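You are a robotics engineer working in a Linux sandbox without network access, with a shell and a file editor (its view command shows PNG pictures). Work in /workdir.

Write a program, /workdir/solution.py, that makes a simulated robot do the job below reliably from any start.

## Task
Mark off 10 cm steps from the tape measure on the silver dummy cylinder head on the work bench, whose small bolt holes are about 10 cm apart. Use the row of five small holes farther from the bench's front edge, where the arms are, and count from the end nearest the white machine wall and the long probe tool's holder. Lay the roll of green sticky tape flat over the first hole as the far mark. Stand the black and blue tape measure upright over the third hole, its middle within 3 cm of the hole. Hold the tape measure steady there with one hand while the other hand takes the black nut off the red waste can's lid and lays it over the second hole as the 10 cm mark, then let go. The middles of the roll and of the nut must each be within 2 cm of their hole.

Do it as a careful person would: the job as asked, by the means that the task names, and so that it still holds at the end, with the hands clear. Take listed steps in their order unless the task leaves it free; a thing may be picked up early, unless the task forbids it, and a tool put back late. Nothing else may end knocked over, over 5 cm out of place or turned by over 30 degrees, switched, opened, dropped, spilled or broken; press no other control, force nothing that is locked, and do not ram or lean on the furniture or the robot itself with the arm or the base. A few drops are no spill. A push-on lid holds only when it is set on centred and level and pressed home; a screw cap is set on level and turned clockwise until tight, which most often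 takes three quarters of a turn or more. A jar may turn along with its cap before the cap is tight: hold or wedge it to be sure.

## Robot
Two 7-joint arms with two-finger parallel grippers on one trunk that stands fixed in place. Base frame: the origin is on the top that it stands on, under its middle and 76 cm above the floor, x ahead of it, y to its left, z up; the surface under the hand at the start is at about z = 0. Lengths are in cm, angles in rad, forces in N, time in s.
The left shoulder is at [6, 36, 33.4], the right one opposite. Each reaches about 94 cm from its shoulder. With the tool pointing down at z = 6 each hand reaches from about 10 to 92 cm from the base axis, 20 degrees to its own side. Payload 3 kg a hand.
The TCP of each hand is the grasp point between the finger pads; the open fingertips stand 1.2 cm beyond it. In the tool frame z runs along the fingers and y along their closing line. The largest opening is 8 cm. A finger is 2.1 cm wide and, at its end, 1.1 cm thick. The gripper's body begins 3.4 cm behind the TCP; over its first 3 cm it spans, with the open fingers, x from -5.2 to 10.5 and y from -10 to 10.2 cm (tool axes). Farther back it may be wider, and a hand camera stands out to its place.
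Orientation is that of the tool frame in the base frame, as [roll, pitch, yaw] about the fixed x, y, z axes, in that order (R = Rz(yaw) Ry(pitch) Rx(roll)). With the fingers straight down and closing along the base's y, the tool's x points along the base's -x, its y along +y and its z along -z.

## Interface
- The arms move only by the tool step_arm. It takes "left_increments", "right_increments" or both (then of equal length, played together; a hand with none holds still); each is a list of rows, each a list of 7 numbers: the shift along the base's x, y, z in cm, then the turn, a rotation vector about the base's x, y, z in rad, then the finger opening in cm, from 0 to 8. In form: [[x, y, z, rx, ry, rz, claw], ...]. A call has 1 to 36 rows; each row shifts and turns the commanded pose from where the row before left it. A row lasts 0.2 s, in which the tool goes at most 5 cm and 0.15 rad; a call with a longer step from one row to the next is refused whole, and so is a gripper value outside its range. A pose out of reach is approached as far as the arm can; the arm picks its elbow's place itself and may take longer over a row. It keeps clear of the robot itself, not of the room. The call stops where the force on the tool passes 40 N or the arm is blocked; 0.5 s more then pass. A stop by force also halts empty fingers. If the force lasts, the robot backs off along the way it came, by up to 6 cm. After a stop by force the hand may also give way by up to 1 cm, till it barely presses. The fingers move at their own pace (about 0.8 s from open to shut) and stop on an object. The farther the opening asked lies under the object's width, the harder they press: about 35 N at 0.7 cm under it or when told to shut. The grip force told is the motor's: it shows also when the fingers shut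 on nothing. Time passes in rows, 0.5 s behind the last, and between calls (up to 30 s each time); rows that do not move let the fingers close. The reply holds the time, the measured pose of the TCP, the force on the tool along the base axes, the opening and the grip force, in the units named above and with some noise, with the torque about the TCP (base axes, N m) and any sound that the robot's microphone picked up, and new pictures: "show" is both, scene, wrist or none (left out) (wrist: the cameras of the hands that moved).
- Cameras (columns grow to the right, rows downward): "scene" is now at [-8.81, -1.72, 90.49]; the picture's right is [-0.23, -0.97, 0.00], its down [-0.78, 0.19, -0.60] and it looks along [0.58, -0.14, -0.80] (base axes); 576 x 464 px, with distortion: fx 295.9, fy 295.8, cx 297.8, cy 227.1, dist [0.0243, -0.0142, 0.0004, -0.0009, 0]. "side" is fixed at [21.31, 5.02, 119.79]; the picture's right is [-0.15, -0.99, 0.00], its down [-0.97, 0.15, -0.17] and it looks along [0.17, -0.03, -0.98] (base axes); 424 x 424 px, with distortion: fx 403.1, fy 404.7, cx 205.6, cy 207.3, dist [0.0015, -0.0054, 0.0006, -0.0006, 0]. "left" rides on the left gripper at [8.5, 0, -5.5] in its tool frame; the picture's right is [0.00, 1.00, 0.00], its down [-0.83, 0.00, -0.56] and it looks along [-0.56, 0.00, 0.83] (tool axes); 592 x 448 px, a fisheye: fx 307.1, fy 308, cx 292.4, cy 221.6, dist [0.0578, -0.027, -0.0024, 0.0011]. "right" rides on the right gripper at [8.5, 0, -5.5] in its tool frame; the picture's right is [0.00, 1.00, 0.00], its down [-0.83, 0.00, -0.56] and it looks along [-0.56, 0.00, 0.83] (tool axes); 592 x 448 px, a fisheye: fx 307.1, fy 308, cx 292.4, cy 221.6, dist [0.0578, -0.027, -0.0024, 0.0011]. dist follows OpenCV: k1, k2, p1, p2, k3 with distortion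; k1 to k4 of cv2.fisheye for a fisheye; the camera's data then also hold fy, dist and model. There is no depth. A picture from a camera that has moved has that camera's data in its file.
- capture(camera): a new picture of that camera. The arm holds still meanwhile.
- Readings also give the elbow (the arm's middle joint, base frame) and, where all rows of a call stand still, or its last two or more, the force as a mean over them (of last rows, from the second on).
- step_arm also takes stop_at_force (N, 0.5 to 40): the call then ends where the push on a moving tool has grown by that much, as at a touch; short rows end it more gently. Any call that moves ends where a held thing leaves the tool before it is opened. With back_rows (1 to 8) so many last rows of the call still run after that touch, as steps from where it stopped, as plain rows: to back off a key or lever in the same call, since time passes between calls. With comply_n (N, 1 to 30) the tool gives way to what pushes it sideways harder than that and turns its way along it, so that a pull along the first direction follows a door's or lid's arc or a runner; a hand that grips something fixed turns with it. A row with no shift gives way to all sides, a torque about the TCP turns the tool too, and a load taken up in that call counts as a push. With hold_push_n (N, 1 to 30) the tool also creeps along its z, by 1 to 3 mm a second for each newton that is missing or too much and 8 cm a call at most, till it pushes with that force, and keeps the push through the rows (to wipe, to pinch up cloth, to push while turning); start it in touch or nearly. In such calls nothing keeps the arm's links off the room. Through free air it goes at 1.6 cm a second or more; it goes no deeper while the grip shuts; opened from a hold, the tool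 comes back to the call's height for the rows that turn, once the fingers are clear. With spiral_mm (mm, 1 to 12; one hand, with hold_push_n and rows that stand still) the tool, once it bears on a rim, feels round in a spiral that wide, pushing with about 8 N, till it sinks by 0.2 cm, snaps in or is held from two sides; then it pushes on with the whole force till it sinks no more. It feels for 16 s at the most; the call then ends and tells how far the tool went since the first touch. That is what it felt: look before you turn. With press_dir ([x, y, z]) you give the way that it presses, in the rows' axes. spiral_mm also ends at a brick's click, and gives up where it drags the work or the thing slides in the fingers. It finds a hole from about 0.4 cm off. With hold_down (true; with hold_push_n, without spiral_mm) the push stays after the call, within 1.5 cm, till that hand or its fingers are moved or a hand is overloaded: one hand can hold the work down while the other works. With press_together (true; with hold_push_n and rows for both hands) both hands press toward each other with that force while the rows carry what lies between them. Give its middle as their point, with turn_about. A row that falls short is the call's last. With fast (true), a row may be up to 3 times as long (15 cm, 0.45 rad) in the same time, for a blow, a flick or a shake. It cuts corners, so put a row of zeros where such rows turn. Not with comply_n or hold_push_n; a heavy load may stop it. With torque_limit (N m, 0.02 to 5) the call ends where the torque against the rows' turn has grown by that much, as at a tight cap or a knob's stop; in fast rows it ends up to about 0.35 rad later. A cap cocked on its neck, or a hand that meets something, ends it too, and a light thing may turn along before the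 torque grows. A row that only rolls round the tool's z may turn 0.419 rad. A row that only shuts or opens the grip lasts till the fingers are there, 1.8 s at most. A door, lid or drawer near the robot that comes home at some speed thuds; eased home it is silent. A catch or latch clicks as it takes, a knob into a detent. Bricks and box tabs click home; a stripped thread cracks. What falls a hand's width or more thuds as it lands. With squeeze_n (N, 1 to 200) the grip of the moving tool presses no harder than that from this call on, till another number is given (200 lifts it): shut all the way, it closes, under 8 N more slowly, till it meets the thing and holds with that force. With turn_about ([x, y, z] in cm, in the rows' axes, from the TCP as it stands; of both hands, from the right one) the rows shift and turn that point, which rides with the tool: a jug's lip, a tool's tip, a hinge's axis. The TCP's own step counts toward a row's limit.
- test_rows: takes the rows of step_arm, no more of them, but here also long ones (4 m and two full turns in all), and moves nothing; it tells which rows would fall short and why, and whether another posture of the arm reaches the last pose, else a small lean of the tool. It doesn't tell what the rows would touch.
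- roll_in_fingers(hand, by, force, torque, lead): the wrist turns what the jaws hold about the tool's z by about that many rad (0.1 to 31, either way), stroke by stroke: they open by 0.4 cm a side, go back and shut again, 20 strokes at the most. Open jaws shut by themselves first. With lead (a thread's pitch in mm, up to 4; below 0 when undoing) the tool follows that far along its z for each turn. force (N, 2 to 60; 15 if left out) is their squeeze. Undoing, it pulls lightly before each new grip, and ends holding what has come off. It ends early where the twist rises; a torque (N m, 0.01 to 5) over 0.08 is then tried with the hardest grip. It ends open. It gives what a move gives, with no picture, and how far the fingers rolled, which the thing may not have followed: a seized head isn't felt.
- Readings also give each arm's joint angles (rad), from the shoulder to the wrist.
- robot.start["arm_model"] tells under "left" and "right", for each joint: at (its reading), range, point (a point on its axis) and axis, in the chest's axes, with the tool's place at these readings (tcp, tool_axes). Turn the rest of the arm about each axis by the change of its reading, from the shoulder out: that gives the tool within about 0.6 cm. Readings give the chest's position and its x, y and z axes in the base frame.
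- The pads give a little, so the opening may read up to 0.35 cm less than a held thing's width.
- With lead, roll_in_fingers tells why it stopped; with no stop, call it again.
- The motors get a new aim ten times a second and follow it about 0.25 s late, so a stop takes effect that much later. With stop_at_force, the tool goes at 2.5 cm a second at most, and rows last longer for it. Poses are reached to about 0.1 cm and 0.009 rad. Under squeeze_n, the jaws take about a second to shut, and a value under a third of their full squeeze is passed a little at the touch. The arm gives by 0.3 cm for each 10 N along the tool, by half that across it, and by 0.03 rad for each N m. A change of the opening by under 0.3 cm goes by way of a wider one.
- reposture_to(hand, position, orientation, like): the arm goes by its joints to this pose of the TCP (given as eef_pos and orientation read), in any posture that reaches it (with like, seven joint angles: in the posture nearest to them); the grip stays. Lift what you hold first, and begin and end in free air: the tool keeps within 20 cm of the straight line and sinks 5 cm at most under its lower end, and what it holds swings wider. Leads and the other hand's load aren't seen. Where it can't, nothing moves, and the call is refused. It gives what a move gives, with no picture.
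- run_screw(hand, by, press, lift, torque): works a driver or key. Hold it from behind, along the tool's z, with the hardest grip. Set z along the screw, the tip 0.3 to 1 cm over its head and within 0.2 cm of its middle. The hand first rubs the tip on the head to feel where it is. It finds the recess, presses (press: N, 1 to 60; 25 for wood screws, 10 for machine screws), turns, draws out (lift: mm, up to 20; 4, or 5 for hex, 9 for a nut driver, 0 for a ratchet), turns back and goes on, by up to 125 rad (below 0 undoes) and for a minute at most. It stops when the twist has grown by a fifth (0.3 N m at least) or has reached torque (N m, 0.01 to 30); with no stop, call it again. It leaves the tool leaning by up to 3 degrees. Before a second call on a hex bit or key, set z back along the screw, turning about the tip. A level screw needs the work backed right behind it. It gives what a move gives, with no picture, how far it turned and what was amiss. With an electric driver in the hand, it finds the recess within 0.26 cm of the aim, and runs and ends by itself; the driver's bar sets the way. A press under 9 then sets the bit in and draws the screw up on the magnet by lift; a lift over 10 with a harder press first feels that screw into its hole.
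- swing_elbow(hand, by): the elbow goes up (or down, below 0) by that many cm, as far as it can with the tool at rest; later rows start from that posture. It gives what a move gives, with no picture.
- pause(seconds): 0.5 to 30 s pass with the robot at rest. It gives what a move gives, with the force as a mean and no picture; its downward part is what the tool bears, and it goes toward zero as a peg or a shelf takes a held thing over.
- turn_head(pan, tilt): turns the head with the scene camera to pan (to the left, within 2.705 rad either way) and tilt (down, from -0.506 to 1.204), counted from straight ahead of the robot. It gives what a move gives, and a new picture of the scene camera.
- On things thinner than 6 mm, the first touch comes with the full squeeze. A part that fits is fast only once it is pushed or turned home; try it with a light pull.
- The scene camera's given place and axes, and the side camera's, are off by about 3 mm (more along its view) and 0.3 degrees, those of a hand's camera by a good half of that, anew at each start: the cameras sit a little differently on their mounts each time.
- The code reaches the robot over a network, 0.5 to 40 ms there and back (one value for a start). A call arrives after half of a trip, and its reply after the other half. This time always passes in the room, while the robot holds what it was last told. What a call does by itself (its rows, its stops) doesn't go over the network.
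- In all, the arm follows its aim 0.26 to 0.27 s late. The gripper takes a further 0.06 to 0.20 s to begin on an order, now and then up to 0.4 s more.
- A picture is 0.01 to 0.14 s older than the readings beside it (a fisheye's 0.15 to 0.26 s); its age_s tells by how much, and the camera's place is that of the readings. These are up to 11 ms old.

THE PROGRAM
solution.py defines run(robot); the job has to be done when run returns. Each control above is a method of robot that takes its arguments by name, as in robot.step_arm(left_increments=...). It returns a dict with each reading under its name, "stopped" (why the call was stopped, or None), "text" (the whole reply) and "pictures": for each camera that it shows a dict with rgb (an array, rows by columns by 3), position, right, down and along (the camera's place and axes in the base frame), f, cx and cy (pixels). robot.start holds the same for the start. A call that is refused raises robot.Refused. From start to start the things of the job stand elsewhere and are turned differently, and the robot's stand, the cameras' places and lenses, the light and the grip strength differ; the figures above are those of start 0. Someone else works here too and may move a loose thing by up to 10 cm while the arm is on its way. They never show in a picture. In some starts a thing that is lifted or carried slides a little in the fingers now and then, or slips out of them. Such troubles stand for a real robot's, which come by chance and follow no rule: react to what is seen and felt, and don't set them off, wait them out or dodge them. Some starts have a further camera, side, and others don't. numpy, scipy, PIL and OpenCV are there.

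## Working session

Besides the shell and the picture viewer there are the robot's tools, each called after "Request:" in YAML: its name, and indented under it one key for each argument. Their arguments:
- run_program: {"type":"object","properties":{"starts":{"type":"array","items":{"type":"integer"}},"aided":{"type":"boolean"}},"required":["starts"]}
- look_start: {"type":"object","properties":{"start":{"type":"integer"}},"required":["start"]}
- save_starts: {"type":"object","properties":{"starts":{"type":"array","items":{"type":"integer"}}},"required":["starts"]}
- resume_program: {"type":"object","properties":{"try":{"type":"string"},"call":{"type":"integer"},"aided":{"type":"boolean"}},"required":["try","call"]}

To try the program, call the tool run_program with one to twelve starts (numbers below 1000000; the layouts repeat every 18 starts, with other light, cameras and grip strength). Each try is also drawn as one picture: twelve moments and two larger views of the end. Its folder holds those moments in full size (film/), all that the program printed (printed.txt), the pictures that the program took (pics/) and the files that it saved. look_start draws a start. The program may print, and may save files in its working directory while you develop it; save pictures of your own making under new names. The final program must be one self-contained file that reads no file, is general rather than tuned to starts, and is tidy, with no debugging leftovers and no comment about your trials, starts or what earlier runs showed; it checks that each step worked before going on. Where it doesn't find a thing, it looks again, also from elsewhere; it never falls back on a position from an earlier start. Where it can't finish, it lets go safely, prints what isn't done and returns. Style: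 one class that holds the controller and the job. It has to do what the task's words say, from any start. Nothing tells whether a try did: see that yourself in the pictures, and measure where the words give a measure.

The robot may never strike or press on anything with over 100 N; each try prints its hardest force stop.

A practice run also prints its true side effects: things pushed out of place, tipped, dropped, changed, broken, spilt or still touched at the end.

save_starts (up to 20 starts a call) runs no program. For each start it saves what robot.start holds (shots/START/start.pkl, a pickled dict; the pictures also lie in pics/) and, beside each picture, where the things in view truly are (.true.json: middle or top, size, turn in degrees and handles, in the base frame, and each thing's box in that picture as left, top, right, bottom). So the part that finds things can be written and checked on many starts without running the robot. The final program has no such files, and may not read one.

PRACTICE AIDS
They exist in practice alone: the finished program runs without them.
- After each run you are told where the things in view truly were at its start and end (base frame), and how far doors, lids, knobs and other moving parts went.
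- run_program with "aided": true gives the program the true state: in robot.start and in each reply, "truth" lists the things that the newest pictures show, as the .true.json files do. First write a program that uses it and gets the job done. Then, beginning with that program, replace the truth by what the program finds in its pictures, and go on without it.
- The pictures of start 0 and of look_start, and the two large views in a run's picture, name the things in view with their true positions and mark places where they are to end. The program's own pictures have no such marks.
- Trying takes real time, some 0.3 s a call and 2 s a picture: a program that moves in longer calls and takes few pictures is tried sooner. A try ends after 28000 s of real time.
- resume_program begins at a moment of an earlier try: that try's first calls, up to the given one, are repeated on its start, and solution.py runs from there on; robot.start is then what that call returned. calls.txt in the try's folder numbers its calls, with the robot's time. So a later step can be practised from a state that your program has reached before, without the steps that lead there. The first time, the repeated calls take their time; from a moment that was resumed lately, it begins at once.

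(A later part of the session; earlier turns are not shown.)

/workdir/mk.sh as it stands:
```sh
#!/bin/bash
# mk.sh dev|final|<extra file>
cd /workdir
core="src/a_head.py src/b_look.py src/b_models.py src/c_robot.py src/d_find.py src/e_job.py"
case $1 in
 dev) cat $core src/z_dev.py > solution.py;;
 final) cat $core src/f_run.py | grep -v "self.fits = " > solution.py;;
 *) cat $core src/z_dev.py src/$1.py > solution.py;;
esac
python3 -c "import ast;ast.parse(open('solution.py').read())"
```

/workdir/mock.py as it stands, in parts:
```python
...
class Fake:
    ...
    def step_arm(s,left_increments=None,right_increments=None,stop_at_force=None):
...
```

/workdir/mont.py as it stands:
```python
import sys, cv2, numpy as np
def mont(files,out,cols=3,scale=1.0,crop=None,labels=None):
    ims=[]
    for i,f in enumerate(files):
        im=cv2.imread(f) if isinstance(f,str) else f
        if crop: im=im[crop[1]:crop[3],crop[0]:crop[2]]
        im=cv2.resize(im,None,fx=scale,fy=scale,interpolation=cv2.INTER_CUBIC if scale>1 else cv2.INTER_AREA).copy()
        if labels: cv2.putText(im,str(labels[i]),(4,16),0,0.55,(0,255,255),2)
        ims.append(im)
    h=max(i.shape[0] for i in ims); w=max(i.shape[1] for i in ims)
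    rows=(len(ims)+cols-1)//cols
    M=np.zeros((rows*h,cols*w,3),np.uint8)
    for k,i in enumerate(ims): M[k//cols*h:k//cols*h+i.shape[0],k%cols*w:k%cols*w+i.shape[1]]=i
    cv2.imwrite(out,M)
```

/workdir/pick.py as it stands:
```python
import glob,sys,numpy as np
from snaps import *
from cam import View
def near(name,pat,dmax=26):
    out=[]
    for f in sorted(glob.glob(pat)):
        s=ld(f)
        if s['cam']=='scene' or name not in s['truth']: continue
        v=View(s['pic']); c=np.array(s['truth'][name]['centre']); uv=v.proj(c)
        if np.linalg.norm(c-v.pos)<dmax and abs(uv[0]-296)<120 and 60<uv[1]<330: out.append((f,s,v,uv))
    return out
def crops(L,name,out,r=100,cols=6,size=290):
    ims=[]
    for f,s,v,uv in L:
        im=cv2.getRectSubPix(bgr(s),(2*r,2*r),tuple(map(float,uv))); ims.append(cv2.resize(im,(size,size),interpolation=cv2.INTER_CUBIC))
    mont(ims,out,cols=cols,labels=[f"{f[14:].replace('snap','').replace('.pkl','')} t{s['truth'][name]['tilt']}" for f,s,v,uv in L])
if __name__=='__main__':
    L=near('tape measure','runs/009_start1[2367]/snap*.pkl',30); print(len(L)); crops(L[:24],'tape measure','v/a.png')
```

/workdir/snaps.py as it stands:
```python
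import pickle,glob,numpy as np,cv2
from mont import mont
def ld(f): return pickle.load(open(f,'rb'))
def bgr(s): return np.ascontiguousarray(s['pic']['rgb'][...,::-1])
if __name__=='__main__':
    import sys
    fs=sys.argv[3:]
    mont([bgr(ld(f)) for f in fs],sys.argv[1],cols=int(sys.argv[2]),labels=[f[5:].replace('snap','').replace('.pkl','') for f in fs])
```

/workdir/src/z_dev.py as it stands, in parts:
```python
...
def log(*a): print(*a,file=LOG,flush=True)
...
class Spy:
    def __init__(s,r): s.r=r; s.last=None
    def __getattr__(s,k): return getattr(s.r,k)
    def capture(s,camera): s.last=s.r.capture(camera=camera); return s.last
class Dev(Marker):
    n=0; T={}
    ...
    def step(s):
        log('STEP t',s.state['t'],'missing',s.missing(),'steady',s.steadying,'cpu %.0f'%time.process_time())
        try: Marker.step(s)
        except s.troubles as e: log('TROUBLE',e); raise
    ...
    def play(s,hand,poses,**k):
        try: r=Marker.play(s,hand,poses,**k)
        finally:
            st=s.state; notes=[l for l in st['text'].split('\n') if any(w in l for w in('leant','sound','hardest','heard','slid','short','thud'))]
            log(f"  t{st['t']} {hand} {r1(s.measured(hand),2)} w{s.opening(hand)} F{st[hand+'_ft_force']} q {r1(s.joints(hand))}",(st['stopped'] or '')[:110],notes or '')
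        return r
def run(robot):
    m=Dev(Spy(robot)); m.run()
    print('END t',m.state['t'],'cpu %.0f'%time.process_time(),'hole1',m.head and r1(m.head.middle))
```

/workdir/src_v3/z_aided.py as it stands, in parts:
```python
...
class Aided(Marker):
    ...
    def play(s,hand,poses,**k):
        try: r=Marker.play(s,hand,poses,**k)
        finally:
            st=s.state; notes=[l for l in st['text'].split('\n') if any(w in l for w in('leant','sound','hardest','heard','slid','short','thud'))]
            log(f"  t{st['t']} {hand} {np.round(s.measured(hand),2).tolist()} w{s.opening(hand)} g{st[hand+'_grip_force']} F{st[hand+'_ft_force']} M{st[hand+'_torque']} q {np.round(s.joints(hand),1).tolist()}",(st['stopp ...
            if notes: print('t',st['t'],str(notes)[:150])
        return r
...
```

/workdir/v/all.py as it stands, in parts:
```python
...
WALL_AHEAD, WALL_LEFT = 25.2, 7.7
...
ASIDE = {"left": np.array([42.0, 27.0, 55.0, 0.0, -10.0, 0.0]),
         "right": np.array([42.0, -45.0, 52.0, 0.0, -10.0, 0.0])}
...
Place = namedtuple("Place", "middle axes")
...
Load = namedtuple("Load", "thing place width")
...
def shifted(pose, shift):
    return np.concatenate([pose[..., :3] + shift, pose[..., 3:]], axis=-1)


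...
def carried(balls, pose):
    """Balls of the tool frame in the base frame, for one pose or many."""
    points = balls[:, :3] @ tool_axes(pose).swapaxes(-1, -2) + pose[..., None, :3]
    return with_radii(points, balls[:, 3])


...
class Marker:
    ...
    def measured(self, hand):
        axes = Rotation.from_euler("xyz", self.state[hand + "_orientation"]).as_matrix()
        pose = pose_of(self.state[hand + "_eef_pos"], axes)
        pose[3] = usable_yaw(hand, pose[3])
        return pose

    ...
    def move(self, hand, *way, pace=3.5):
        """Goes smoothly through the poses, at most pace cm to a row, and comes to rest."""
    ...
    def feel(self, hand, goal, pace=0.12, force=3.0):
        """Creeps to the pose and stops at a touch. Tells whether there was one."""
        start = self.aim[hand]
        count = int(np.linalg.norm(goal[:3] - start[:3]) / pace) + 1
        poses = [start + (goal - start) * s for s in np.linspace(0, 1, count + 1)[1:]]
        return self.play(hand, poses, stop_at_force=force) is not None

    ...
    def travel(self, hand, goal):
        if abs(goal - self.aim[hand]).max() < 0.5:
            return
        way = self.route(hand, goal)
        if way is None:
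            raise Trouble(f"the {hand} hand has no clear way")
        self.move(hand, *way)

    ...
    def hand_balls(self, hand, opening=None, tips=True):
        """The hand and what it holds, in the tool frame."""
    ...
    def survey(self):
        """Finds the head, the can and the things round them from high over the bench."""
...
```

View /workdir/runs/010_start19/film.png

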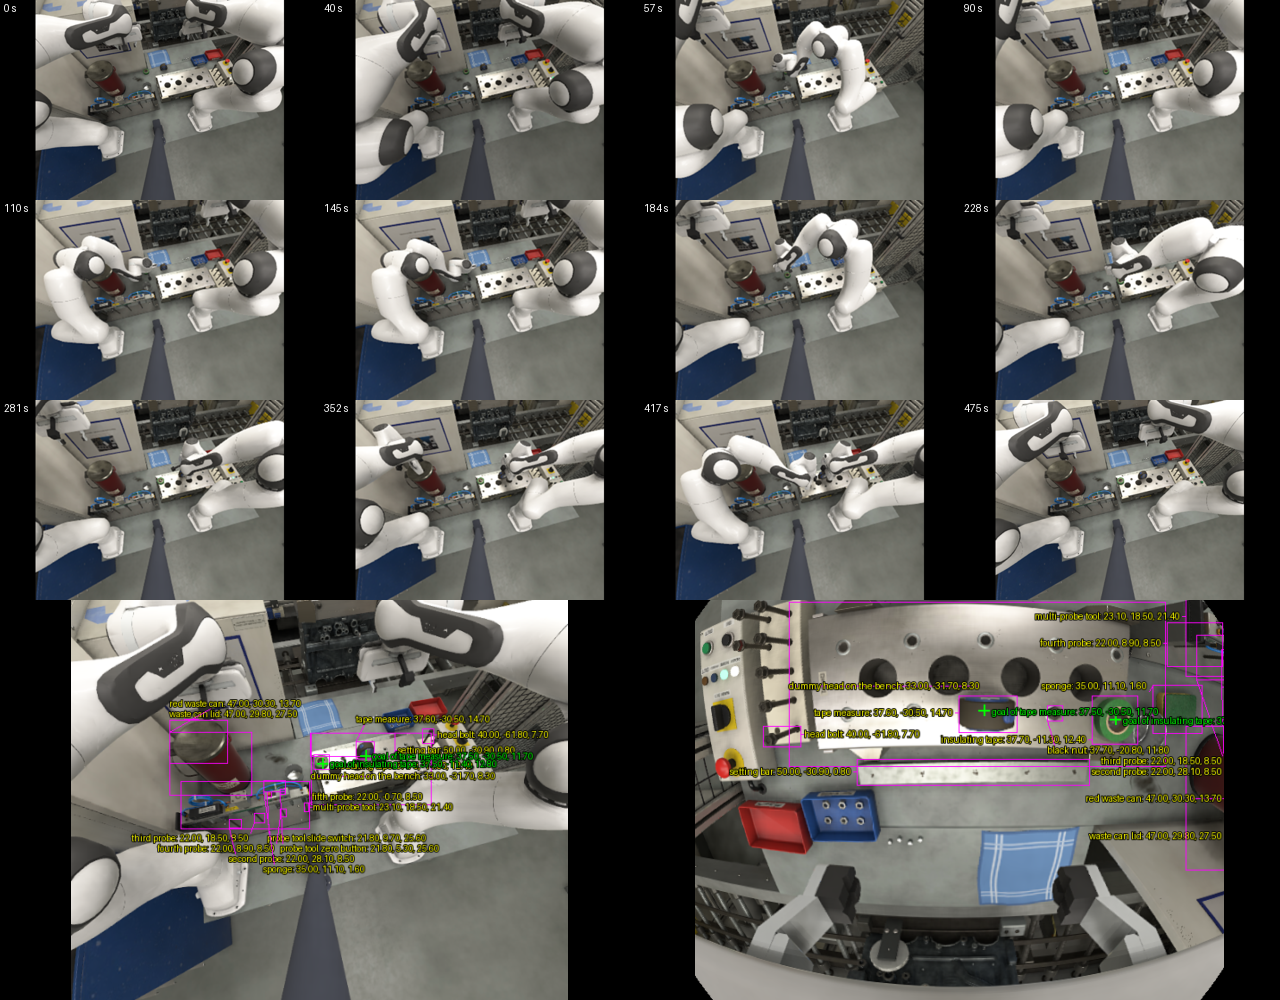

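```bash
cd /workdir && grep -v "^  t" runs/010_start18/log.txt | cut -c1-190 | grep -v "tape measure 0\|tape measure 1"; grep "left the tool" runs/010_start18/log.txt | cut -c1-80; grep -B6 "missed" runs/010_start19/log.txt | cut -c1-200
```

```text
 find#1 waste can 0.49/0.09 [44.95, 32.74, 14.0] yaw 0 tilt 0
 find#1 oil pot 0.47/0.32 [37.85, 3.79, 3.0] yaw 0 tilt 0
 find#1 sponge 0.57/0.22 [33.24, 14.16, 1.6] yaw 97 tilt 0
 find#1 roll 0.94/0.52 [46.0, 14.33, 0.9] yaw -5 tilt 0 | err [-0.1, 0.03, -0.1] yaw -46.0 tilt 0
 find#2 cylinder head 0.94/0.77 [37.49, -11.19, 11.4] yaw 0 tilt 0
 find#2 nut 0.71/0.24 [46.02, 31.46, 26.38] yaw 55 tilt 0 | err [-0.08, 0.06, -0.02] yaw -65.0 tilt 0
STEP t 9.5 missing ['roll', 'tape measure', 'nut'] steady False cpu 21
 choose right roll [46.0, 14.33, 1.5, 95.07, 0.0, 0.0] [[41.0, -34.0, 42.0, 0.0], [42.0, -22.0, 34.0, 24.0], [43.0, -10.0, 26.0, 48.0], [45.0, 2.0, 18.0, 71.0], [46.0, 14.0, 10.0, 95.0]]
 find#3 roll 1.03/0.40 [45.92, 14.34, 0.9] yaw -4 tilt 0 | err [-0.18, 0.04, -0.1] yaw -46.0 tilt 0
 find#4 roll 1.01/0.44 [45.88, 14.41, 0.9] yaw -4 tilt 0 | err [-0.22, 0.11, -0.1] yaw -46.0 tilt 0
 choose right roll [37.45, -11.19, 12.87, 0.04, -0.06, 0.0] [[46.0, 14.0, 4.0, 95.0], [49.0, 14.0, 11.0, 69.0], [46.0, -1.0, 17.0, 13.0], [38.0, -14.0, 17.0, 10.0], [37.0, -11.0, 15.0, 0.0]]
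TROUBLE the roll slipped out of the right hand
STEP t 80.7 missing ['roll', 'tape measure', 'nut'] steady False cpu 49
 choose right roll [47.81, 10.87, 21.24, 60.0, 6.0, 0.0] [[49.0, 13.0, 11.0, 64.0], [49.0, 12.0, 14.0, 63.0], [48.0, 12.0, 16.0, 62.0], [48.0, 11.0, 19.0, 61.0], [48.0, 11.0, 21.0, 60.0]]
 find#5 roll 0.98/0.47 [56.39, 13.4, 0.9] yaw 6 tilt 0 | err [-0.21, 0.0, -0.1] yaw -58.0 tilt 0
STEP t 86.3 missing ['roll', 'tape measure', 'nut'] steady False cpu 53
 choose right roll [56.31, 13.41, 1.62, -4.46, 10.0, 0.0] [[48.0, 11.0, 21.0, 60.0], [48.0, 11.0, 35.0, 60.0], [51.0, 12.0, 35.0, 60.0], [55.0, 14.0, 35.0, -4.0], [55.0, 14.0, 10.0, -4.0]]
 find#6 roll 1.01/0.23 [56.57, 13.61, 0.9] yaw 16 tilt 0 | err [-0.03, 0.21, -0.1] yaw -58.0 tilt 0
 find#7 roll 0.99/0.35 [56.52, 13.62, 1.06] yaw 14 tilt 1 | err [-0.08, 0.22, 0.06] yaw -58.0 tilt 0
 choose right roll [37.36, -11.19, 13.15, 0.04, 9.02, 0.0] [[56.0, 14.0, 4.0, -4.0], [52.0, 9.0, 13.0, -17.0], [49.0, 3.0, 15.0, -4.0], [39.0, -12.0, 19.0, 7.0], [37.0, -11.0, 16.0, 0.0]]
TROUBLE the roll slipped out of the right hand
STEP t 135.6 missing ['roll', 'tape measure', 'nut'] steady False cpu 75
 choose right roll [52.47, 12.03, 21.24, -20.0, 6.0, 0.0] [[53.0, 11.0, 14.0, -11.0], [53.0, 12.0, 16.0, -13.0], [53.0, 12.0, 18.0, -16.0], [53.0, 12.0, 20.0, -18.0], [52.0, 12.0, 21.0, -20.
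 find#8 roll 0.98/0.29 [56.4, 13.58, 0.9] yaw -11 tilt 0 | err [0.0, 0.28, -0.1] yaw -55.0 tilt 0
STEP t 140.4 missing ['roll', 'tape measure', 'nut'] steady False cpu 77
 choose right roll [56.32, 13.58, 1.62, -1.26, 10.0, 0.0] [[52.0, 12.0, 21.0, -20.0], [53.0, 12.0, 19.0, -15.0], [54.0, 13.0, 16.0, -11.0], [54.0, 13.0, 13.0, -6.0], [55.0, 14.0, 10.0, -1.0]
 find#9 roll 1.01/0.23 [56.43, 13.55, 0.9] yaw 3 tilt 0 | err [0.03, 0.25, -0.1] yaw -55.0 tilt 0
 find#10 roll 0.99/0.34 [56.39, 13.56, 1.02] yaw -12 tilt 1 | err [-0.01, 0.26, 0.02] yaw -55.0 tilt 0
 choose right roll [37.26, -11.19, 12.81, 0.04, 9.09, 0.0] [[56.0, 14.0, 4.0, -1.0], [54.0, 11.0, 9.0, -4.0], [49.0, 4.0, 14.0, -6.0], [40.0, -10.0, 18.0, -2.0], [37.0, -11.0, 15.0, 0.0]]
TROUBLE the roll slipped out of the right hand
STEP t 179.9 missing ['roll', 'tape measure', 'nut'] steady False cpu 96
 choose right roll [50.5, 10.11, 21.24, -20.0, 6.0, 0.0] [[51.0, 9.0, 16.0, -5.0], [51.0, 10.0, 17.0, -8.0], [51.0, 10.0, 18.0, -12.0], [51.0, 10.0, 20.0, -16.0], [50.0, 10.0, 21.0, -20.0]]
 find#11 roll 0.98/0.29 [54.0, 9.26, 0.9] yaw 10 tilt 0 | err [-0.0, 0.26, -0.1] yaw -52.0 tilt 0
STEP t 184.8 missing ['roll', 'tape measure', 'nut'] steady False cpu 99
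 choose right roll [54.0, 9.26, 1.5, -0.18, 0.0, 0.0] [[50.0, 10.0, 21.0, -20.0], [51.0, 10.0, 19.0, -15.0], [52.0, 10.0, 16.0, -10.0], [53.0, 9.0, 13.0, -5.0], [54.0, 9.0, 10.0, -0.0]]
 find#12 roll 1.02/0.23 [54.0, 9.27, 0.9] yaw -6 tilt 0 | err [-0.0, 0.27, -0.1] yaw -52.0 tilt 0
 find#13 roll 0.99/0.28 [53.97, 9.28, 1.06] yaw -7 tilt 1 | err [-0.03, 0.28, 0.06] yaw -52.0 tilt 0
 choose right roll [37.48, -11.19, 12.66, 0.04, -0.47, 0.0] [[54.0, 9.0, 4.0, -0.0], [50.0, 7.0, 12.0, -17.0], [45.0, -1.0, 17.0, -12.0], [40.0, -13.0, 18.0, -8.0], [37.0, -11.0, 15.0, 0.0]]
TROUBLE the roll slipped out of the right hand
STEP t 219.1 missing ['roll', 'tape measure', 'nut'] steady False cpu 116
 choose right roll [48.17, 7.54, 21.24, -20.0, 6.0, 0.0] [[50.0, 7.0, 11.0, -17.0], [50.0, 7.0, 14.0, -18.0], [49.0, 7.0, 16.0, -18.0], [49.0, 7.0, 19.0, -19.0], [48.0, 8.0, 21.0, -20.0]]
 find#14 roll 0.97/0.28 [52.67, 8.5, 0.9] yaw -7 tilt 0 | err [-0.03, 0.2, -0.1] yaw -51.0 tilt 0
STEP t 224.8 missing ['roll', 'tape measure', 'nut'] steady False cpu 119
 choose right roll [52.67, 8.5, 1.5, -16.53, 0.0, 0.0] [[48.0, 8.0, 21.0, -20.0], [49.0, 8.0, 19.0, -19.0], [50.0, 8.0, 16.0, -18.0], [52.0, 8.0, 13.0, -17.0], [53.0, 9.0, 10.0, -17.0]]
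 find#15 roll 1.02/0.22 [52.72, 8.47, 0.9] yaw -5 tilt 0 | err [0.02, 0.17, -0.1] yaw -51.0 tilt 0
 find#16 roll 1.00/0.19 [52.8, 8.49, 0.9] yaw -18 tilt 0 | err [0.1, 0.19, -0.1] yaw -51.0 tilt 0
 choose right roll [37.41, -11.19, 12.83, 0.04, -0.11, 0.0] [[53.0, 8.0, 4.0, -17.0], [48.0, 7.0, 12.0, -22.0], [49.0, 3.0, 15.0, -12.0], [41.0, -11.0, 19.0, 3.0], [37.0, -11.0, 15.0, 0.0]]
 find#17 roll 1.00/0.41 [37.38, -10.94, 12.31] yaw 1 tilt 0 | err [-0.02, 0.26, -0.09] yaw -35.0 tilt 0
STEP t 275.9 missing ['tape measure', 'nut'] steady False cpu 139
 choose right tape measure [55.54, -15.65, 4.79, 88.54, 0.0, 0.0] [[37.0, -11.0, 22.0, -0.0], [42.0, -12.0, 20.0, 22.0], [46.0, -13.0, 18.0, 44.0], [51.0, -15.0, 16.0, 66.0], [56.0, -16.0, 1
 choose right tape measure [37.51, -30.29, 16.26, 90.04, -0.17, 0.0] [[56.0, -16.0, 7.0, 89.0], [60.0, -18.0, 11.0, 98.0], [49.0, -25.0, 17.0, 89.0], [39.0, -28.0, 20.0, 87.0], [38.0, -30.0,
STEP t 331.7 missing ['nut'] steady False cpu 163
 choose right tape measure [37.3, -31.18, 16.27, 89.86, 18.0, 0.0] [[41.0, -34.0, 42.0, -0.0], [40.0, -34.0, 38.0, 22.0], [39.0, -34.0, 33.0, 45.0], [38.0, -34.0, 29.0, 67.0], [37.0, -34.0, 
STEP t 371.5 missing ['nut'] steady True cpu 172
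 choose left nut [45.79, 31.77, 27.48, -52.52, 4.0, 0.0] [[42.0, 27.0, 55.0, 0.0], [43.0, 28.0, 50.0, -13.0], [44.0, 30.0, 46.0, -26.0], [45.0, 31.0, 41.0, -39.0], [45.0, 32.0, 36.0, -53.0]]
 find#23 nut 0.81/0.15 [46.13, 31.53, 26.38] yaw -2 tilt 0 | err [0.03, 0.13, -0.02] yaw -65.0 tilt 0
 find#24 nut 0.93/0.17 [46.12, 31.5, 26.38] yaw -6 tilt 0 | err [0.02, 0.1, -0.02] yaw -65.0 tilt 0
 choose left nut [37.5, -20.45, 12.9, -89.96, 3.97, -0.0] [[46.0, 32.0, 30.0, -53.0], [43.0, 31.0, 35.0, -91.0], [47.0, 8.0, 30.0, -82.0], [40.0, -17.0, 26.0, -88.0], [37.0, -20.0, 15.0, -90
TROUBLE the nut slipped out of the left hand
STEP t 417.0 missing ['nut'] steady True cpu 188
 choose left nut [46.68, 5.39, 12.02, -80.0, -6.0, 0.0] [[46.0, 7.0, 29.0, -82.0], [44.0, 5.0, 30.0, -97.0], [44.0, 4.0, 30.0, -89.0], [43.0, 1.0, 18.0, -105.0], [47.0, 5.0, 12.0, -80.0]]
 find#25 nut 0.63/0.25 [47.05, 8.28, 1.41] yaw 28 tilt 0 | err [0.05, 0.38, 1.01] yaw -82.0 tilt 0
STEP t 433.2 missing ['nut'] steady True cpu 198
 choose left nut [47.11, 8.31, 2.33, -151.62, 8.0, 0.0] [[41.0, 16.0, 43.0, 0.0], [35.0, 3.0, 45.0, -68.0], [34.0, -5.0, 38.0, -40.0], [41.0, 1.0, 15.0, -118.0], [48.0, 9.0, 11.0, -152.0]]
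 find#26 nut 0.86/0.20 [47.21, 7.82, 0.38] yaw 37 tilt 0 | err [0.21, -0.08, -0.02] yaw -82.0 tilt 0
 choose left nut [47.03, 7.9, 1.38, -23.31, -16.0, 0.0] [[48.0, 9.0, 11.0, -152.0], [48.0, 9.0, 11.0, -152.0], [49.0, 8.0, 11.0, -152.0], [49.0, 7.0, 11.0, -23.0], [49.0, 7.0, 10.0, -23.0]]
 find#27 nut 0.61/0.21 [46.97, 7.99, 0.38] yaw 38 tilt 0 | err [-0.03, 0.09, -0.02] yaw -82.0 tilt 0
 find#28 nut 0.77/0.21 [46.98, 7.97, 0.38] yaw -21 tilt 0 | err [-0.02, 0.07, -0.02] yaw -82.0 tilt 0
 choose left nut [37.38, -20.85, 12.88, 40.04, -15.88, 0.0] [[47.0, 8.0, 4.0, -23.0], [49.0, 7.0, 12.0, -31.0], [42.0, -10.0, 18.0, 9.0], [41.0, -16.0, 18.0, 33.0], [37.0, -21.0, 15.0, 40.0]
 find#29 nut 0.61/0.42 [37.54, -20.58, 11.95] yaw 40 tilt 1 | err [-0.16, -0.08, 0.15] yaw -19.0 tilt 0
STEP t 545.9 missing [] steady True cpu 241
STEP t 583.9 missing [] steady False cpu 255
 choose right nut [37.21, -22.39, 27.31, 80.0, 6.0, 0.0] [[37.0, -34.0, 25.0, 90.0], [37.0, -31.0, 25.0, 87.0], [37.0, -28.0, 26.0, 85.0], [37.0, -25.0, 27.0, 82.0], [37.0, -22.0, 27.0, 80.0
 find#30 roll 1.02/0.26 [37.22, -11.13, 12.3] yaw -5 tilt 0 | err [-0.18, 0.07, -0.1] yaw -35.0 tilt 0
 find#30 tape measure NOT 0.43/0.25 [37.17, -30.66, 14.77] yaw 89 tilt 0 | err [-0.23, -0.06, 0.07] yaw -91.0 tilt 1
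 find#30 nut 0.87/0.34 [37.49, -20.54, 11.78] yaw -14 tilt 0 | err [-0.21, -0.04, -0.02] yaw -19.0 tilt 0
STEP t 589.2 missing ['tape measure'] steady False cpu 265
 choose right tape measure [36.89, -32.59, 36.78, 80.0, 6.0, 0.0] [[37.0, -22.0, 27.0, 80.0], [37.0, -25.0, 30.0, 80.0], [37.0, -27.0, 32.0, 80.0], [37.0, -30.0, 34.0, 80.0], [37.0, -33.0, 3
  t80.7 right [48.88, 12.72, 11.13, 63.98, 0.29, 0.03] w0.0 F[-1.1, -0.4, 0.3] q
  t132.5 right [54.47, 11.3, 8.53, -11.32, 10.31, 0.32] w0.0 F[0.0, 0.9, 1.0] q 
  t177.0 right [52.5, 9.38, 9.62, -4.51, 9.91, -0.03] w0.0 F[-0.3, 0.1, -0.5] q 
  t219.1 right [50.17, 6.81, 11.43, -16.82, 0.11, 0.21] w0.0 F[0.6, 0.0, 0.3] q 
  t417.0 left [46.47, 6.59, 29.44, -82.19, 4.01, 0.03] w0.0 F[-0.7, -1.0, 1.2] q
 find#3 roll 1.01/0.33 [59.41, -1.15, 0.9] yaw -10 tilt 0 | err [0.01, 0.05, -0.1] yaw 159.0 tilt 0
  t57.1 right [57.66, -0.66, 4.62, -16.22, 19.88, -0.09] w8.01 F[0.1, -0.2, 0.0] q [0.3, 0.7, 0.3, 2.0, -1.0, 0.5, 1.7]  
 find#4 roll 1.00/0.35 [59.41, -1.17, 0.9] yaw 7 tilt 0 | err [0.01, 0.03, -0.1] yaw 159.0 tilt 0
  t62.0 right [57.66, -0.66, 4.63, -16.22, 19.88, -0.09] w8.01 F[0.5, -0.1, -0.8] q [0.3, 0.7, 0.3, 2.0, -1.0, 0.5, 1.7]  
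  t64.7 right [58.45, -0.8, 2.57, -16.09, 20.0, -0.03] w8.01 F[-0.9, 0.4, 0.1] q [0.3, 0.7, 0.3, 1.9, -1.1, 0.5, 1.8] stopped in row 11 (right hand): the force on the tool changed by as much as was as
  t67.9 right [55.47, -0.08, 10.96, -16.22, 19.94, -0.09] w8.01 F[0.0, 0.0, 0.7] q [0.3, 0.5, 0.4, 2.1, -0.9, 0.6, 1.7]  
TROUBLE the fingers missed the roll
```

```bash
cd /workdir && cat > t28.py <<'E'
from pick import *
L=near('black nut','runs/010_start19/snap*.pkl',30)+near('black nut','runs/010_start2[01]/snap*.pkl',30)
crops(L[:16],'black nut','v/a.png',r=32,cols=8,size=220)
E
python3 t28.py
```

```text
(no output)
```

View /workdir/v/a.png

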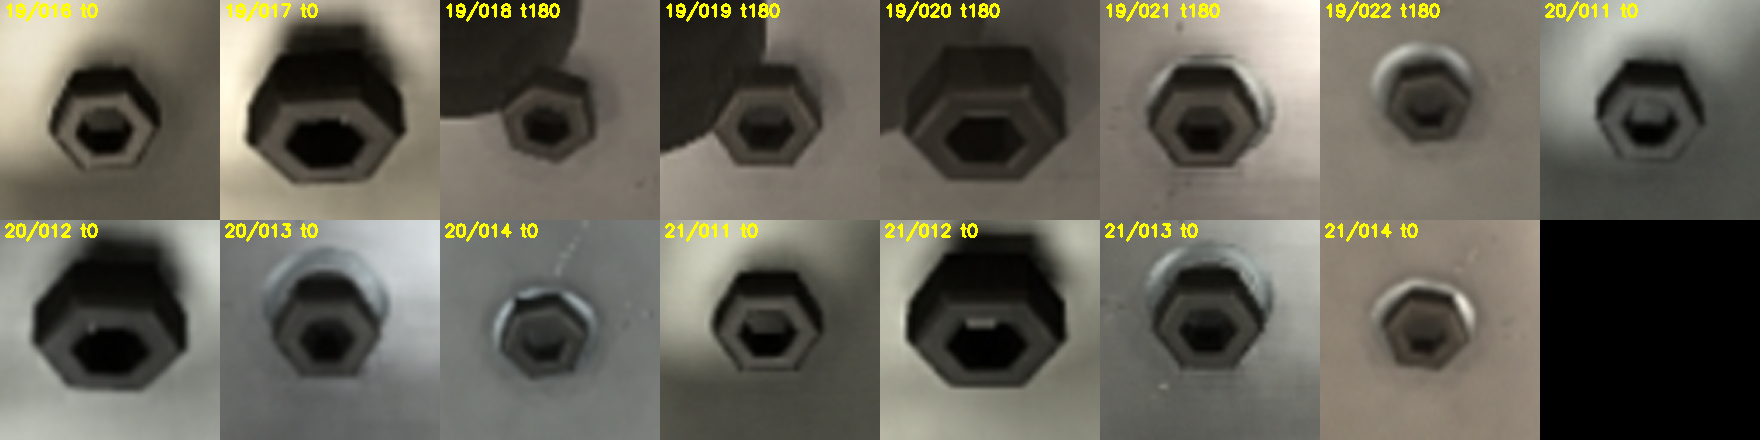

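```bash
cd /workdir && ls runs/010_start19 | head -8; head -30 runs/010_start19/calls.txt | cut -c1-160; grep -n "386\.\|391\." runs/010_start19/calls.txt | cut -c1-150; grep "choose.*roll" runs/007_start1/log.txt | cut -c1-120; python3 snaps.py v/a.png 3 runs/010_start19/snap00[345].pkl
```

```text
calls.txt
film
film.png
log.txt
pics
printed.txt
snap001.pkl
snap002.pkl
1 0.3 s test_rows
2 3.6 s step_arm
3 5.7 s reposture_to
4 5.9 s test_rows
5 8.4 s step_arm
6 9.4 s reposture_to
7 9.4 s capture
8 17.4 s capture
9 39.9 s test_rows
10 43.2 s step_arm
11 44.9 s test_rows
12 51.5 s step_arm
13 52.4 s step_arm
14 52.4 s capture
15 57.1 s step_arm
16 57.1 s capture
17 62.0 s step_arm
18 64.7 s step_arm
19 67.9 s step_arm
20 70.8 s step_arm
21 82.3 s test_rows
22 89.6 s step_arm
23 89.9 s test_rows
24 93.2 s step_arm
25 95.1 s reposture_to
26 96.5 s test_rows
27 104.2 s step_arm
28 105.2 s step_arm
29 105.2 s capture
30 110.2 s step_arm
114:114 386.2 s step_arm
115:115 386.8 s test_rows
117:117 391.3 s step_arm
118:118 391.3 s capture
 choose left roll [58.59, -1.2, 1.79, 0.0, 25.0, 0.0] [[41.0, 16.0, 43.0, -0.0, -10.0, 0.0], [48.0, 7.0, 43.0, 0.0, 25.0
 choose left roll [38.53, -11.4, 13.19, -180.0, 25.1, -0.02] [[46.0, -7.0, 35.0, 0.0, 25.0, 0.0], [48.0, -6.0, 35.0, 0.0
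```

View /workdir/v/a.png

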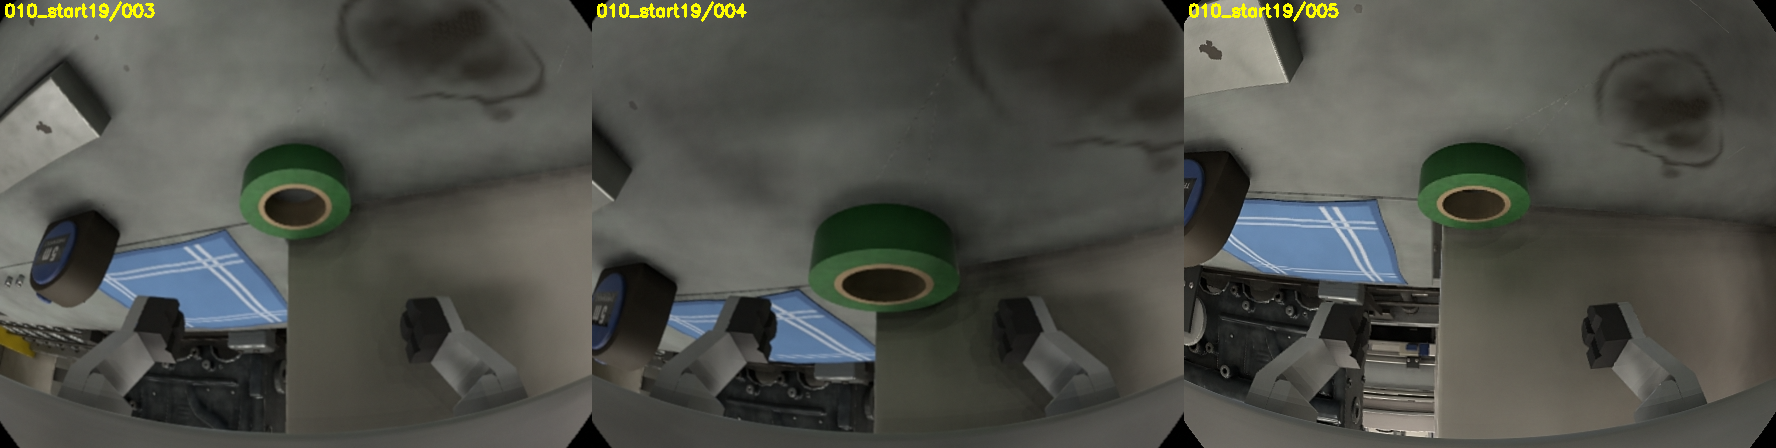

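```bash
cd /workdir && python3 - <<'E'
p='src/z_dev.py'; s=open(p).read()
s=s.replace('''    def __init__(s,r): s.r=r; s.last=None
    def __getattr__(s,k): return getattr(s.r,k)
    def capture(s,camera): s.last=s.r.capture(camera=camera); return s.last
''','''    def __init__(s,r): s.r=r; s.last=None; s.calls=0; s.start=r.start; s.Refused=r.Refused
    def __getattr__(s,k):
        def f(**a): s.calls+=1; s.last=getattr(s.r,k)(**a); return s.last
        return f
KEYS='aim claw head can seen clues held unlaid steadying inspected mover attempt shunned state arms'.split()
def plain(v):
    if isinstance(v,Place): return ('P',v.middle,v.axes)
    if isinstance(v,Load): return ('L',v.thing,plain(v.place),v.width)
    if isinstance(v,dict): return {k:plain(x) for k,x in v.items() if k not in('pictures','truth','text')}
    return v
def rich(v):
    if isinstance(v,tuple) and v[0]=='P': return Place(*v[1:])
    if isinstance(v,tuple) and v[0]=='L': return Load(v[1],rich(v[2]),v[3])
    if isinstance(v,dict): return {k:rich(x) for k,x in v.items()}
    return v
''')
s=s.replace('''        log('STEP t',''','''        pickle.dump({k:plain(getattr(s,k)) for k in KEYS},open(f'state{s.robot.calls:03d}.pkl','wb'))
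        log('STEP call',s.robot.calls,'t',''')
s=s.replace('''F{st[hand+'_ft_force']} q''','''F{st[hand+'_ft_force']} M{st[hand+'_torque']} q''')
s=s.replace('''def run(robot):
    m=Dev(Spy(robot)); m.run()
''','''RESUME=None
def make(robot,cls):
    spy=Spy(robot)
    if RESUME is None: return cls(spy)
    import base64
    st=pickle.loads(base64.b64decode(RESUME[1])); spy.start={**st['state'],**robot.start}; m=cls(spy); spy.calls=RESUME[0]
    for k,v in st.items(): setattr(m,k,rich(v))
    m.state.update(robot.start); m.survey=lambda:None
    return m
def run(robot):
    m=make(robot,Dev); m.run()
''')
open(p,'w').write(s)
E
cat > res.sh <<'E'
#!/bin/bash
# res.sh <run dir> <call> [extra]  -> solution.py that resumes with the saved state
cd /workdir; ./mk.sh ${3:-dev}
python3 -c "
import base64;n=$2;print('RESUME=(%d,%r)'%(n,base64.b64encode(open('$1/state%03d.pkl'%n,'rb').read()).decode()))" >> solution.py
E
chmod +x res.sh
cat > solution.py <<'E'
import numpy as np
def run(robot):
    print([k for k in robot.start][-8:])
    d=np.array([np.sin(.349)*np.cos(-.283),np.sin(.349)*np.sin(-.283),-np.cos(.349)])
    r=robot.step_arm(right_increments=[[*(d*.25),0,0,0,8]]*7+[[0,0,0,0,0,0,8]]*3)
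    for k in range(9):
        r=robot.step_arm(right_increments=[[*(d*.15),0,0,0,8]]+[[0,0,0,0,0,0,8]]*4)
        print(r['right_eef_pos'],r['right_ft_force'],r['right_torque'],r['stopped'])
        if np.linalg.norm(r['right_ft_force'])>12: break
    robot.step_arm(right_increments=[[*(-d*1.5),0,0,0,8]]*5)
E
```

```text
(no output)
```

Request:
resume_program:
  try: "010_start19"
  call: 17

```text
start 19: the program ran to its end; ended at 80 s after 11 calls; force stops 0; side effects: none; picture: runs/011_start19/film.png
truly, at the start (base frame, cm): insulating tape middle [59.4, -1.2, 1.0], turned 159.0 degrees; dummy head on the bench middle [33.0, -31.7, 8.3], turned -90.0 degrees; tape measure middle [58.9, -19.3, 3.3], turned -90.0 degrees; black nut middle [48.1, 28.5, 26.4], turned -65.0 degrees; waste can lid middle [47.0, 29.8, 27.5], turned to -0.0 degrees (shut 0.0, open 98.0); probe tool zero button middle [21.8, 5.3, 25.6], slid to -0.0 (shut 0.0, open 0.4); probe tool slide switch middle [21.8, 9.7, 25.6], slid to 0.0 (shut 0.0, open 1.2); multi-probe tool middle [23.1, 18.5, 21.4], turned -90.0 degrees; red waste can middle [47.0, 30.3, 13.7], turned -90.0 degrees; right seat foot middle [22.0, 4.1, 13.0], slid to -0.0 (shut 0.0, open 0.3); head bolt middle [40.0, -61.8, 7.7], turned 2.0 degrees; setting bar middle [50.0, -30.9, 0.8], turned -89.0 degrees; steel oil pot middle [40.0, 1.1, 3.0], turned -90.0 degrees; head bolt middle [35.0, -61.8, 7.7], turned -21.0 degrees; fourth probe middle [22.0, 8.9, 8.5], slid to -0.0 (shut 0.0, open 1.4); sponge middle [35.0, 11.1, 1.6]
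truly, at the end (base frame, cm): insulating tape middle [59.4, -1.2, 1.0], turned 159.0 degrees; dummy head on the bench middle [33.0, -31.7, 8.3], turned -90.0 degrees; tape measure middle [58.9, -19.3, 3.3], turned -90.0 degrees; black nut middle [48.1, 28.5, 26.4], turned -65.0 degrees; steel oil pot middle [40.0, 1.1, 3.0], turned -90.0 degrees; sponge middle [35.0, 11.1, 1.6]; blue rag middle [74.2, -18.2, 0.1]; waste can lid middle [47.0, 29.8, 27.5], turned to -0.0 degrees (shut 0.0, open 98.0); setting bar middle [50.0, -30.9, 0.8], turned -89.0 degrees; red waste can middle [47.0, 30.3, 13.7], turned -90.0 degrees; fifth probe middle [22.0, -0.7, 8.5], slid to -0.0 (shut 0.0, open 1.4); right seat foot middle [22.0, 4.1, 13.0], slid to -0.0 (shut 0.0, open 0.3); fourth probe middle [22.0, 8.9, 8.5], slid to -0.0 (shut 0.0, open 1.4); probe tool zero button middle [21.8, 5.3, 25.6], slid to -0.0 (shut 0.0, open 0.4); third probe middle [22.0, 18.5, 8.5], slid to -0.0 (shut 0.0, open 1.4); probe tool slide switch middle [21.8, 9.7, 25.6], slid to 0.0 (shut 0.0, open 1.2)
truly, parts that move: waste can lid turns from 0 (shut) to 98 (open) degrees: -0 at the start, -0 to -0 on the way, -0 at the end; probe tool zero button slides from 0 (shut) to 4 (open) mm: -0 at the start, -0 to -0 on the way, -0 at the end; probe tool slide switch slides from 0 (shut) to 12 (open) mm: 0 at the start, 0 to 0 on the way, 0 at the end; right seat foot slides from 0 (shut) to 3 (open) mm: -0 at the start, -0 to -0 on the way, -0 at the end; fourth probe slides from 0 (shut) to 14 (open) mm: -0 at the start, -0 to -0 on the way, -0 at the end; left seat foot slides from 0 (shut) to 3 (open) mm: -0 at the start, -0 to -0 on the way, -0 at the end; third probe slides from 0 (shut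) to 14 (open) mm: -0 at the start, -0 to -0 on the way, -0 at the end; second probe slides from 0 (shut) to 14 (open) mm: -0 at the start, -0 to -0 on the way, -0 at the end
['right_joint angles', 'right_elbow', "right joints allow a turn about the tool's z of", 'chest position', 'chest axes', 'head pan, tilt', 'pictures', 'arm_model']
[58.36, -0.87, 2.91] [0.0, 0.3, -0.2] [0.02, 0.02, -0.02] None
[58.39, -0.84, 2.78] [-0.3, -0.2, 0.8] [0.03, 0.02, -0.03] None
[58.37, -0.86, 2.63] [0.0, 0.5, 0.4] [0.01, -0.01, -0.01] None
[58.39, -0.95, 2.49] [0.6, 0.3, -0.1] [0.02, 0.01, -0.03] None
[58.45, -0.87, 2.3] [-1.7, 0.0, 0.3] [0.08, -0.11, 0.07] None
[58.52, -0.87, 2.15] [-2.7, 0.2, 0.5] [0.06, -0.21, 0.16] None
[58.55, -0.83, 2.02] [-3.6, 0.7, 2.8] [0.21, -0.34, 0.19] None
[58.54, -0.84, 1.88] [-3.8, -0.8, 1.1] [0.21, -0.42, 0.23] None
[58.57, -0.84, 1.79] [-5.1, -2.7, 3.0] [0.23, -0.44, 0.24] None
```

```bash
cd /workdir && cat > src/z_probe.py <<'E'

def run(robot):
    m=Dev(Spy(robot)); m.survey(); h='right'; print('wall',m.head.middle[0]+WALL_AHEAD)
    m.travel('left',ASIDE['left']); y=m.head.middle[1]+20
    for yaw,lean,z in((0,0,20),(-16,20,20),(-16,20,3),(-35,20,20),(-35,0,20),(-16,0,20),(0,20,20),(16,20,20),(16,0,20),(35,0,20),(35,20,20),(60,0,20),(90,0,20),(90,0,8),(0,35,20)):
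        p=np.array([50,y,z,yaw,lean,0.]); b=carried(m.hand_balls(h),p); reach=(b[:,0]+b[:,3]).max()-50
        p[0]=m.head.middle[0]+WALL_AHEAD-reach
        try:
            m.travel(h,shifted(p,(-4,0,0))); m.feel(h,shifted(p,(2,0,0)),pace=.15,force=3); x=m.measured(h)[0]
            F0=robot.pause(seconds=1)
            m.play(h,[shifted(m.aim[h],(0.3,0,0))]*4); F=robot.pause(seconds=1)
            print(yaw,lean,z,'short of model %.2f'%(p[0]-x),'x %.2f'%x,F[h+'_ft_force'],F[h+'_torque'])
            m.move(h,shifted(p,(-4,0,0)))
        except Trouble as e: print(yaw,lean,e)
E
./mk.sh z_probe
```

```text
(no output)
```

Request:
run_program:
  starts: [18]

```text
start 18: the program ran to its end; ended at 270 s after 115 calls; force stops 0; side effects: none; picture: runs/012_start18/film.png
truly, at the start (base frame, cm): insulating tape middle [46.1, 14.3, 1.0], turned -46.0 degrees; dummy head on the bench middle [33.0, -31.7, 8.3], turned -90.0 degrees; tape measure middle [55.8, -15.9, 3.3], turned -90.0 degrees; black nut middle [46.1, 31.4, 26.4], turned -65.0 degrees; waste can lid middle [45.0, 32.7, 27.5], turned to -0.0 degrees (shut 0.0, open 98.0); probe tool slide switch middle [21.8, 9.7, 25.6], slid to 0.0 (shut 0.0, open 1.2); probe tool zero button middle [21.8, 5.3, 25.6], slid to -0.0 (shut 0.0, open 0.4); multi-probe tool middle [23.1, 18.5, 21.4], turned -90.0 degrees; red waste can middle [45.0, 33.2, 13.7], turned -90.0 degrees; setting bar middle [48.0, -28.0, 0.8], turned -89.0 degrees; right seat foot middle [22.0, 4.1, 13.0], slid to -0.0 (shut 0.0, open 0.3)
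truly, at the end (base frame, cm): insulating tape middle [46.1, 14.3, 1.0], turned -46.0 degrees; dummy head on the bench middle [33.0, -31.7, 8.3], turned -90.0 degrees; tape measure middle [55.8, -15.9, 3.3], turned -90.0 degrees; black nut middle [46.1, 31.4, 26.4], turned -65.0 degrees; steel oil pot middle [38.0, 4.0, 3.0], turned -90.0 degrees; waste can lid middle [45.0, 32.7, 27.5], turned to -0.0 degrees (shut 0.0, open 98.0); red waste can middle [45.0, 33.2, 13.7], turned -90.0 degrees; sponge middle [33.0, 14.0, 1.6]; probe tool slide switch middle [21.8, 9.7, 25.6], slid to 0.0 (shut 0.0, open 1.2); probe tool zero button middle [21.8, 5.3, 25.6], slid to -0.0 (shut 0.0, open 0.4); right seat foot middle [22.0, 4.1, 13.0], slid to -0.0 (shut 0.0, open 0.3); multi-probe tool middle [23.1, 18.5, 21.4], turned -90.0 degrees; fourth probe middle [22.0, 8.9, 8.5], slid to -0.0 (shut 0.0, open 1.4); blue rag middle [74.2, -18.2, 0.1]; third probe middle [22.0, 18.5, 8.5], slid to -0.0 (shut 0.0, open 1.4); fifth probe middle [22.0, -0.7, 8.5], slid to -0.0 (shut 0.0, open 1.4)
truly, parts that move: waste can lid turns from 0 (shut) to 98 (open) degrees: -0 at the start, -0 to -0 on the way, -0 at the end; probe tool slide switch slides from 0 (shut) to 12 (open) mm: 0 at the start, 0 to 0 on the way, 0 at the end; probe tool zero button slides from 0 (shut) to 4 (open) mm: -0 at the start, -0 to -0 on the way, -0 at the end; right seat foot slides from 0 (shut) to 3 (open) mm: -0 at the start, -0 to -0 on the way, -0 at the end; left seat foot slides from 0 (shut) to 3 (open) mm: -0 at the start, -0 to -0 on the way, -0 at the end; third probe slides from 0 (shut) to 14 (open) mm: -0 at the start, -0 to -0 on the way, -0 at the end; fourth probe slides from 0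 (shut) to 14 (open) mm: -0 at the start, -0 to -0 on the way, -0 at the end; second probe slides from 0 (shut) to 14 (open) mm: -0 at the start, -0 to -0 on the way, -0 at the end
wall 62.683527241591406
0 0 20 short of model -0.03 x 57.41 [-8.1, -4.5, -0.7] [0.26, -0.57, 0.2]
-16 20 20 short of model 0.45 x 58.47 [-5.9, -0.7, -1.6] [0.02, -0.27, 0.21]
-16 20 3 short of model 0.48 x 58.44 [-5.0, -2.1, -0.3] [0.18, -0.36, 0.22]
-35 20 20 short of model 1.01 x 55.83 [-8.6, -4.9, -0.6] [0.16, -0.36, 0.23]
-35 0 20 short of model 1.24 x 54.26 [-6.0, -1.4, -2.9] [0.02, -0.32, 0.14]
-16 0 20 short of model 1.34 x 55.85 [-5.3, -3.5, -0.2] [0.22, -0.4, 0.11]
0 20 20 short of model -0.49 x 59.67 [-6.0, -2.4, 0.4] [0.14, -0.38, -0.17]
16 20 20 short of model 0.32 x 58.60 [-6.6, 0.0, 1.0] [-0.02, -0.29, -0.58]
16 0 20 short of model 0.93 x 56.26 [-5.4, -0.5, -1.4] [0.08, -0.47, -0.33]
35 0 20 short of model 0.93 x 54.57 [-4.6, 0.6, -0.4] [0.01, -0.33, -0.12]
35 20 20 short of model 1.01 x 55.83 [-5.7, 1.0, 0.1] [-0.05, -0.23, -0.34]
60 0 20 short of model 0.39 x 52.80 [-9.3, -2.1, 0.2] [0.05, -0.31, -0.42]
90 0 20 short of model 0.19 x 52.29 [-6.8, -1.7, -1.0] [0.1, -0.48, -0.15]
90 0 8 short of model 0.26 x 52.22 [-5.8, -0.3, -1.0] [0.09, -0.45, -0.1]
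0 35 20 short of model -0.54 x 61.33 [-7.5, -2.4, 1.1] [0.17, -0.47, -0.02]
```

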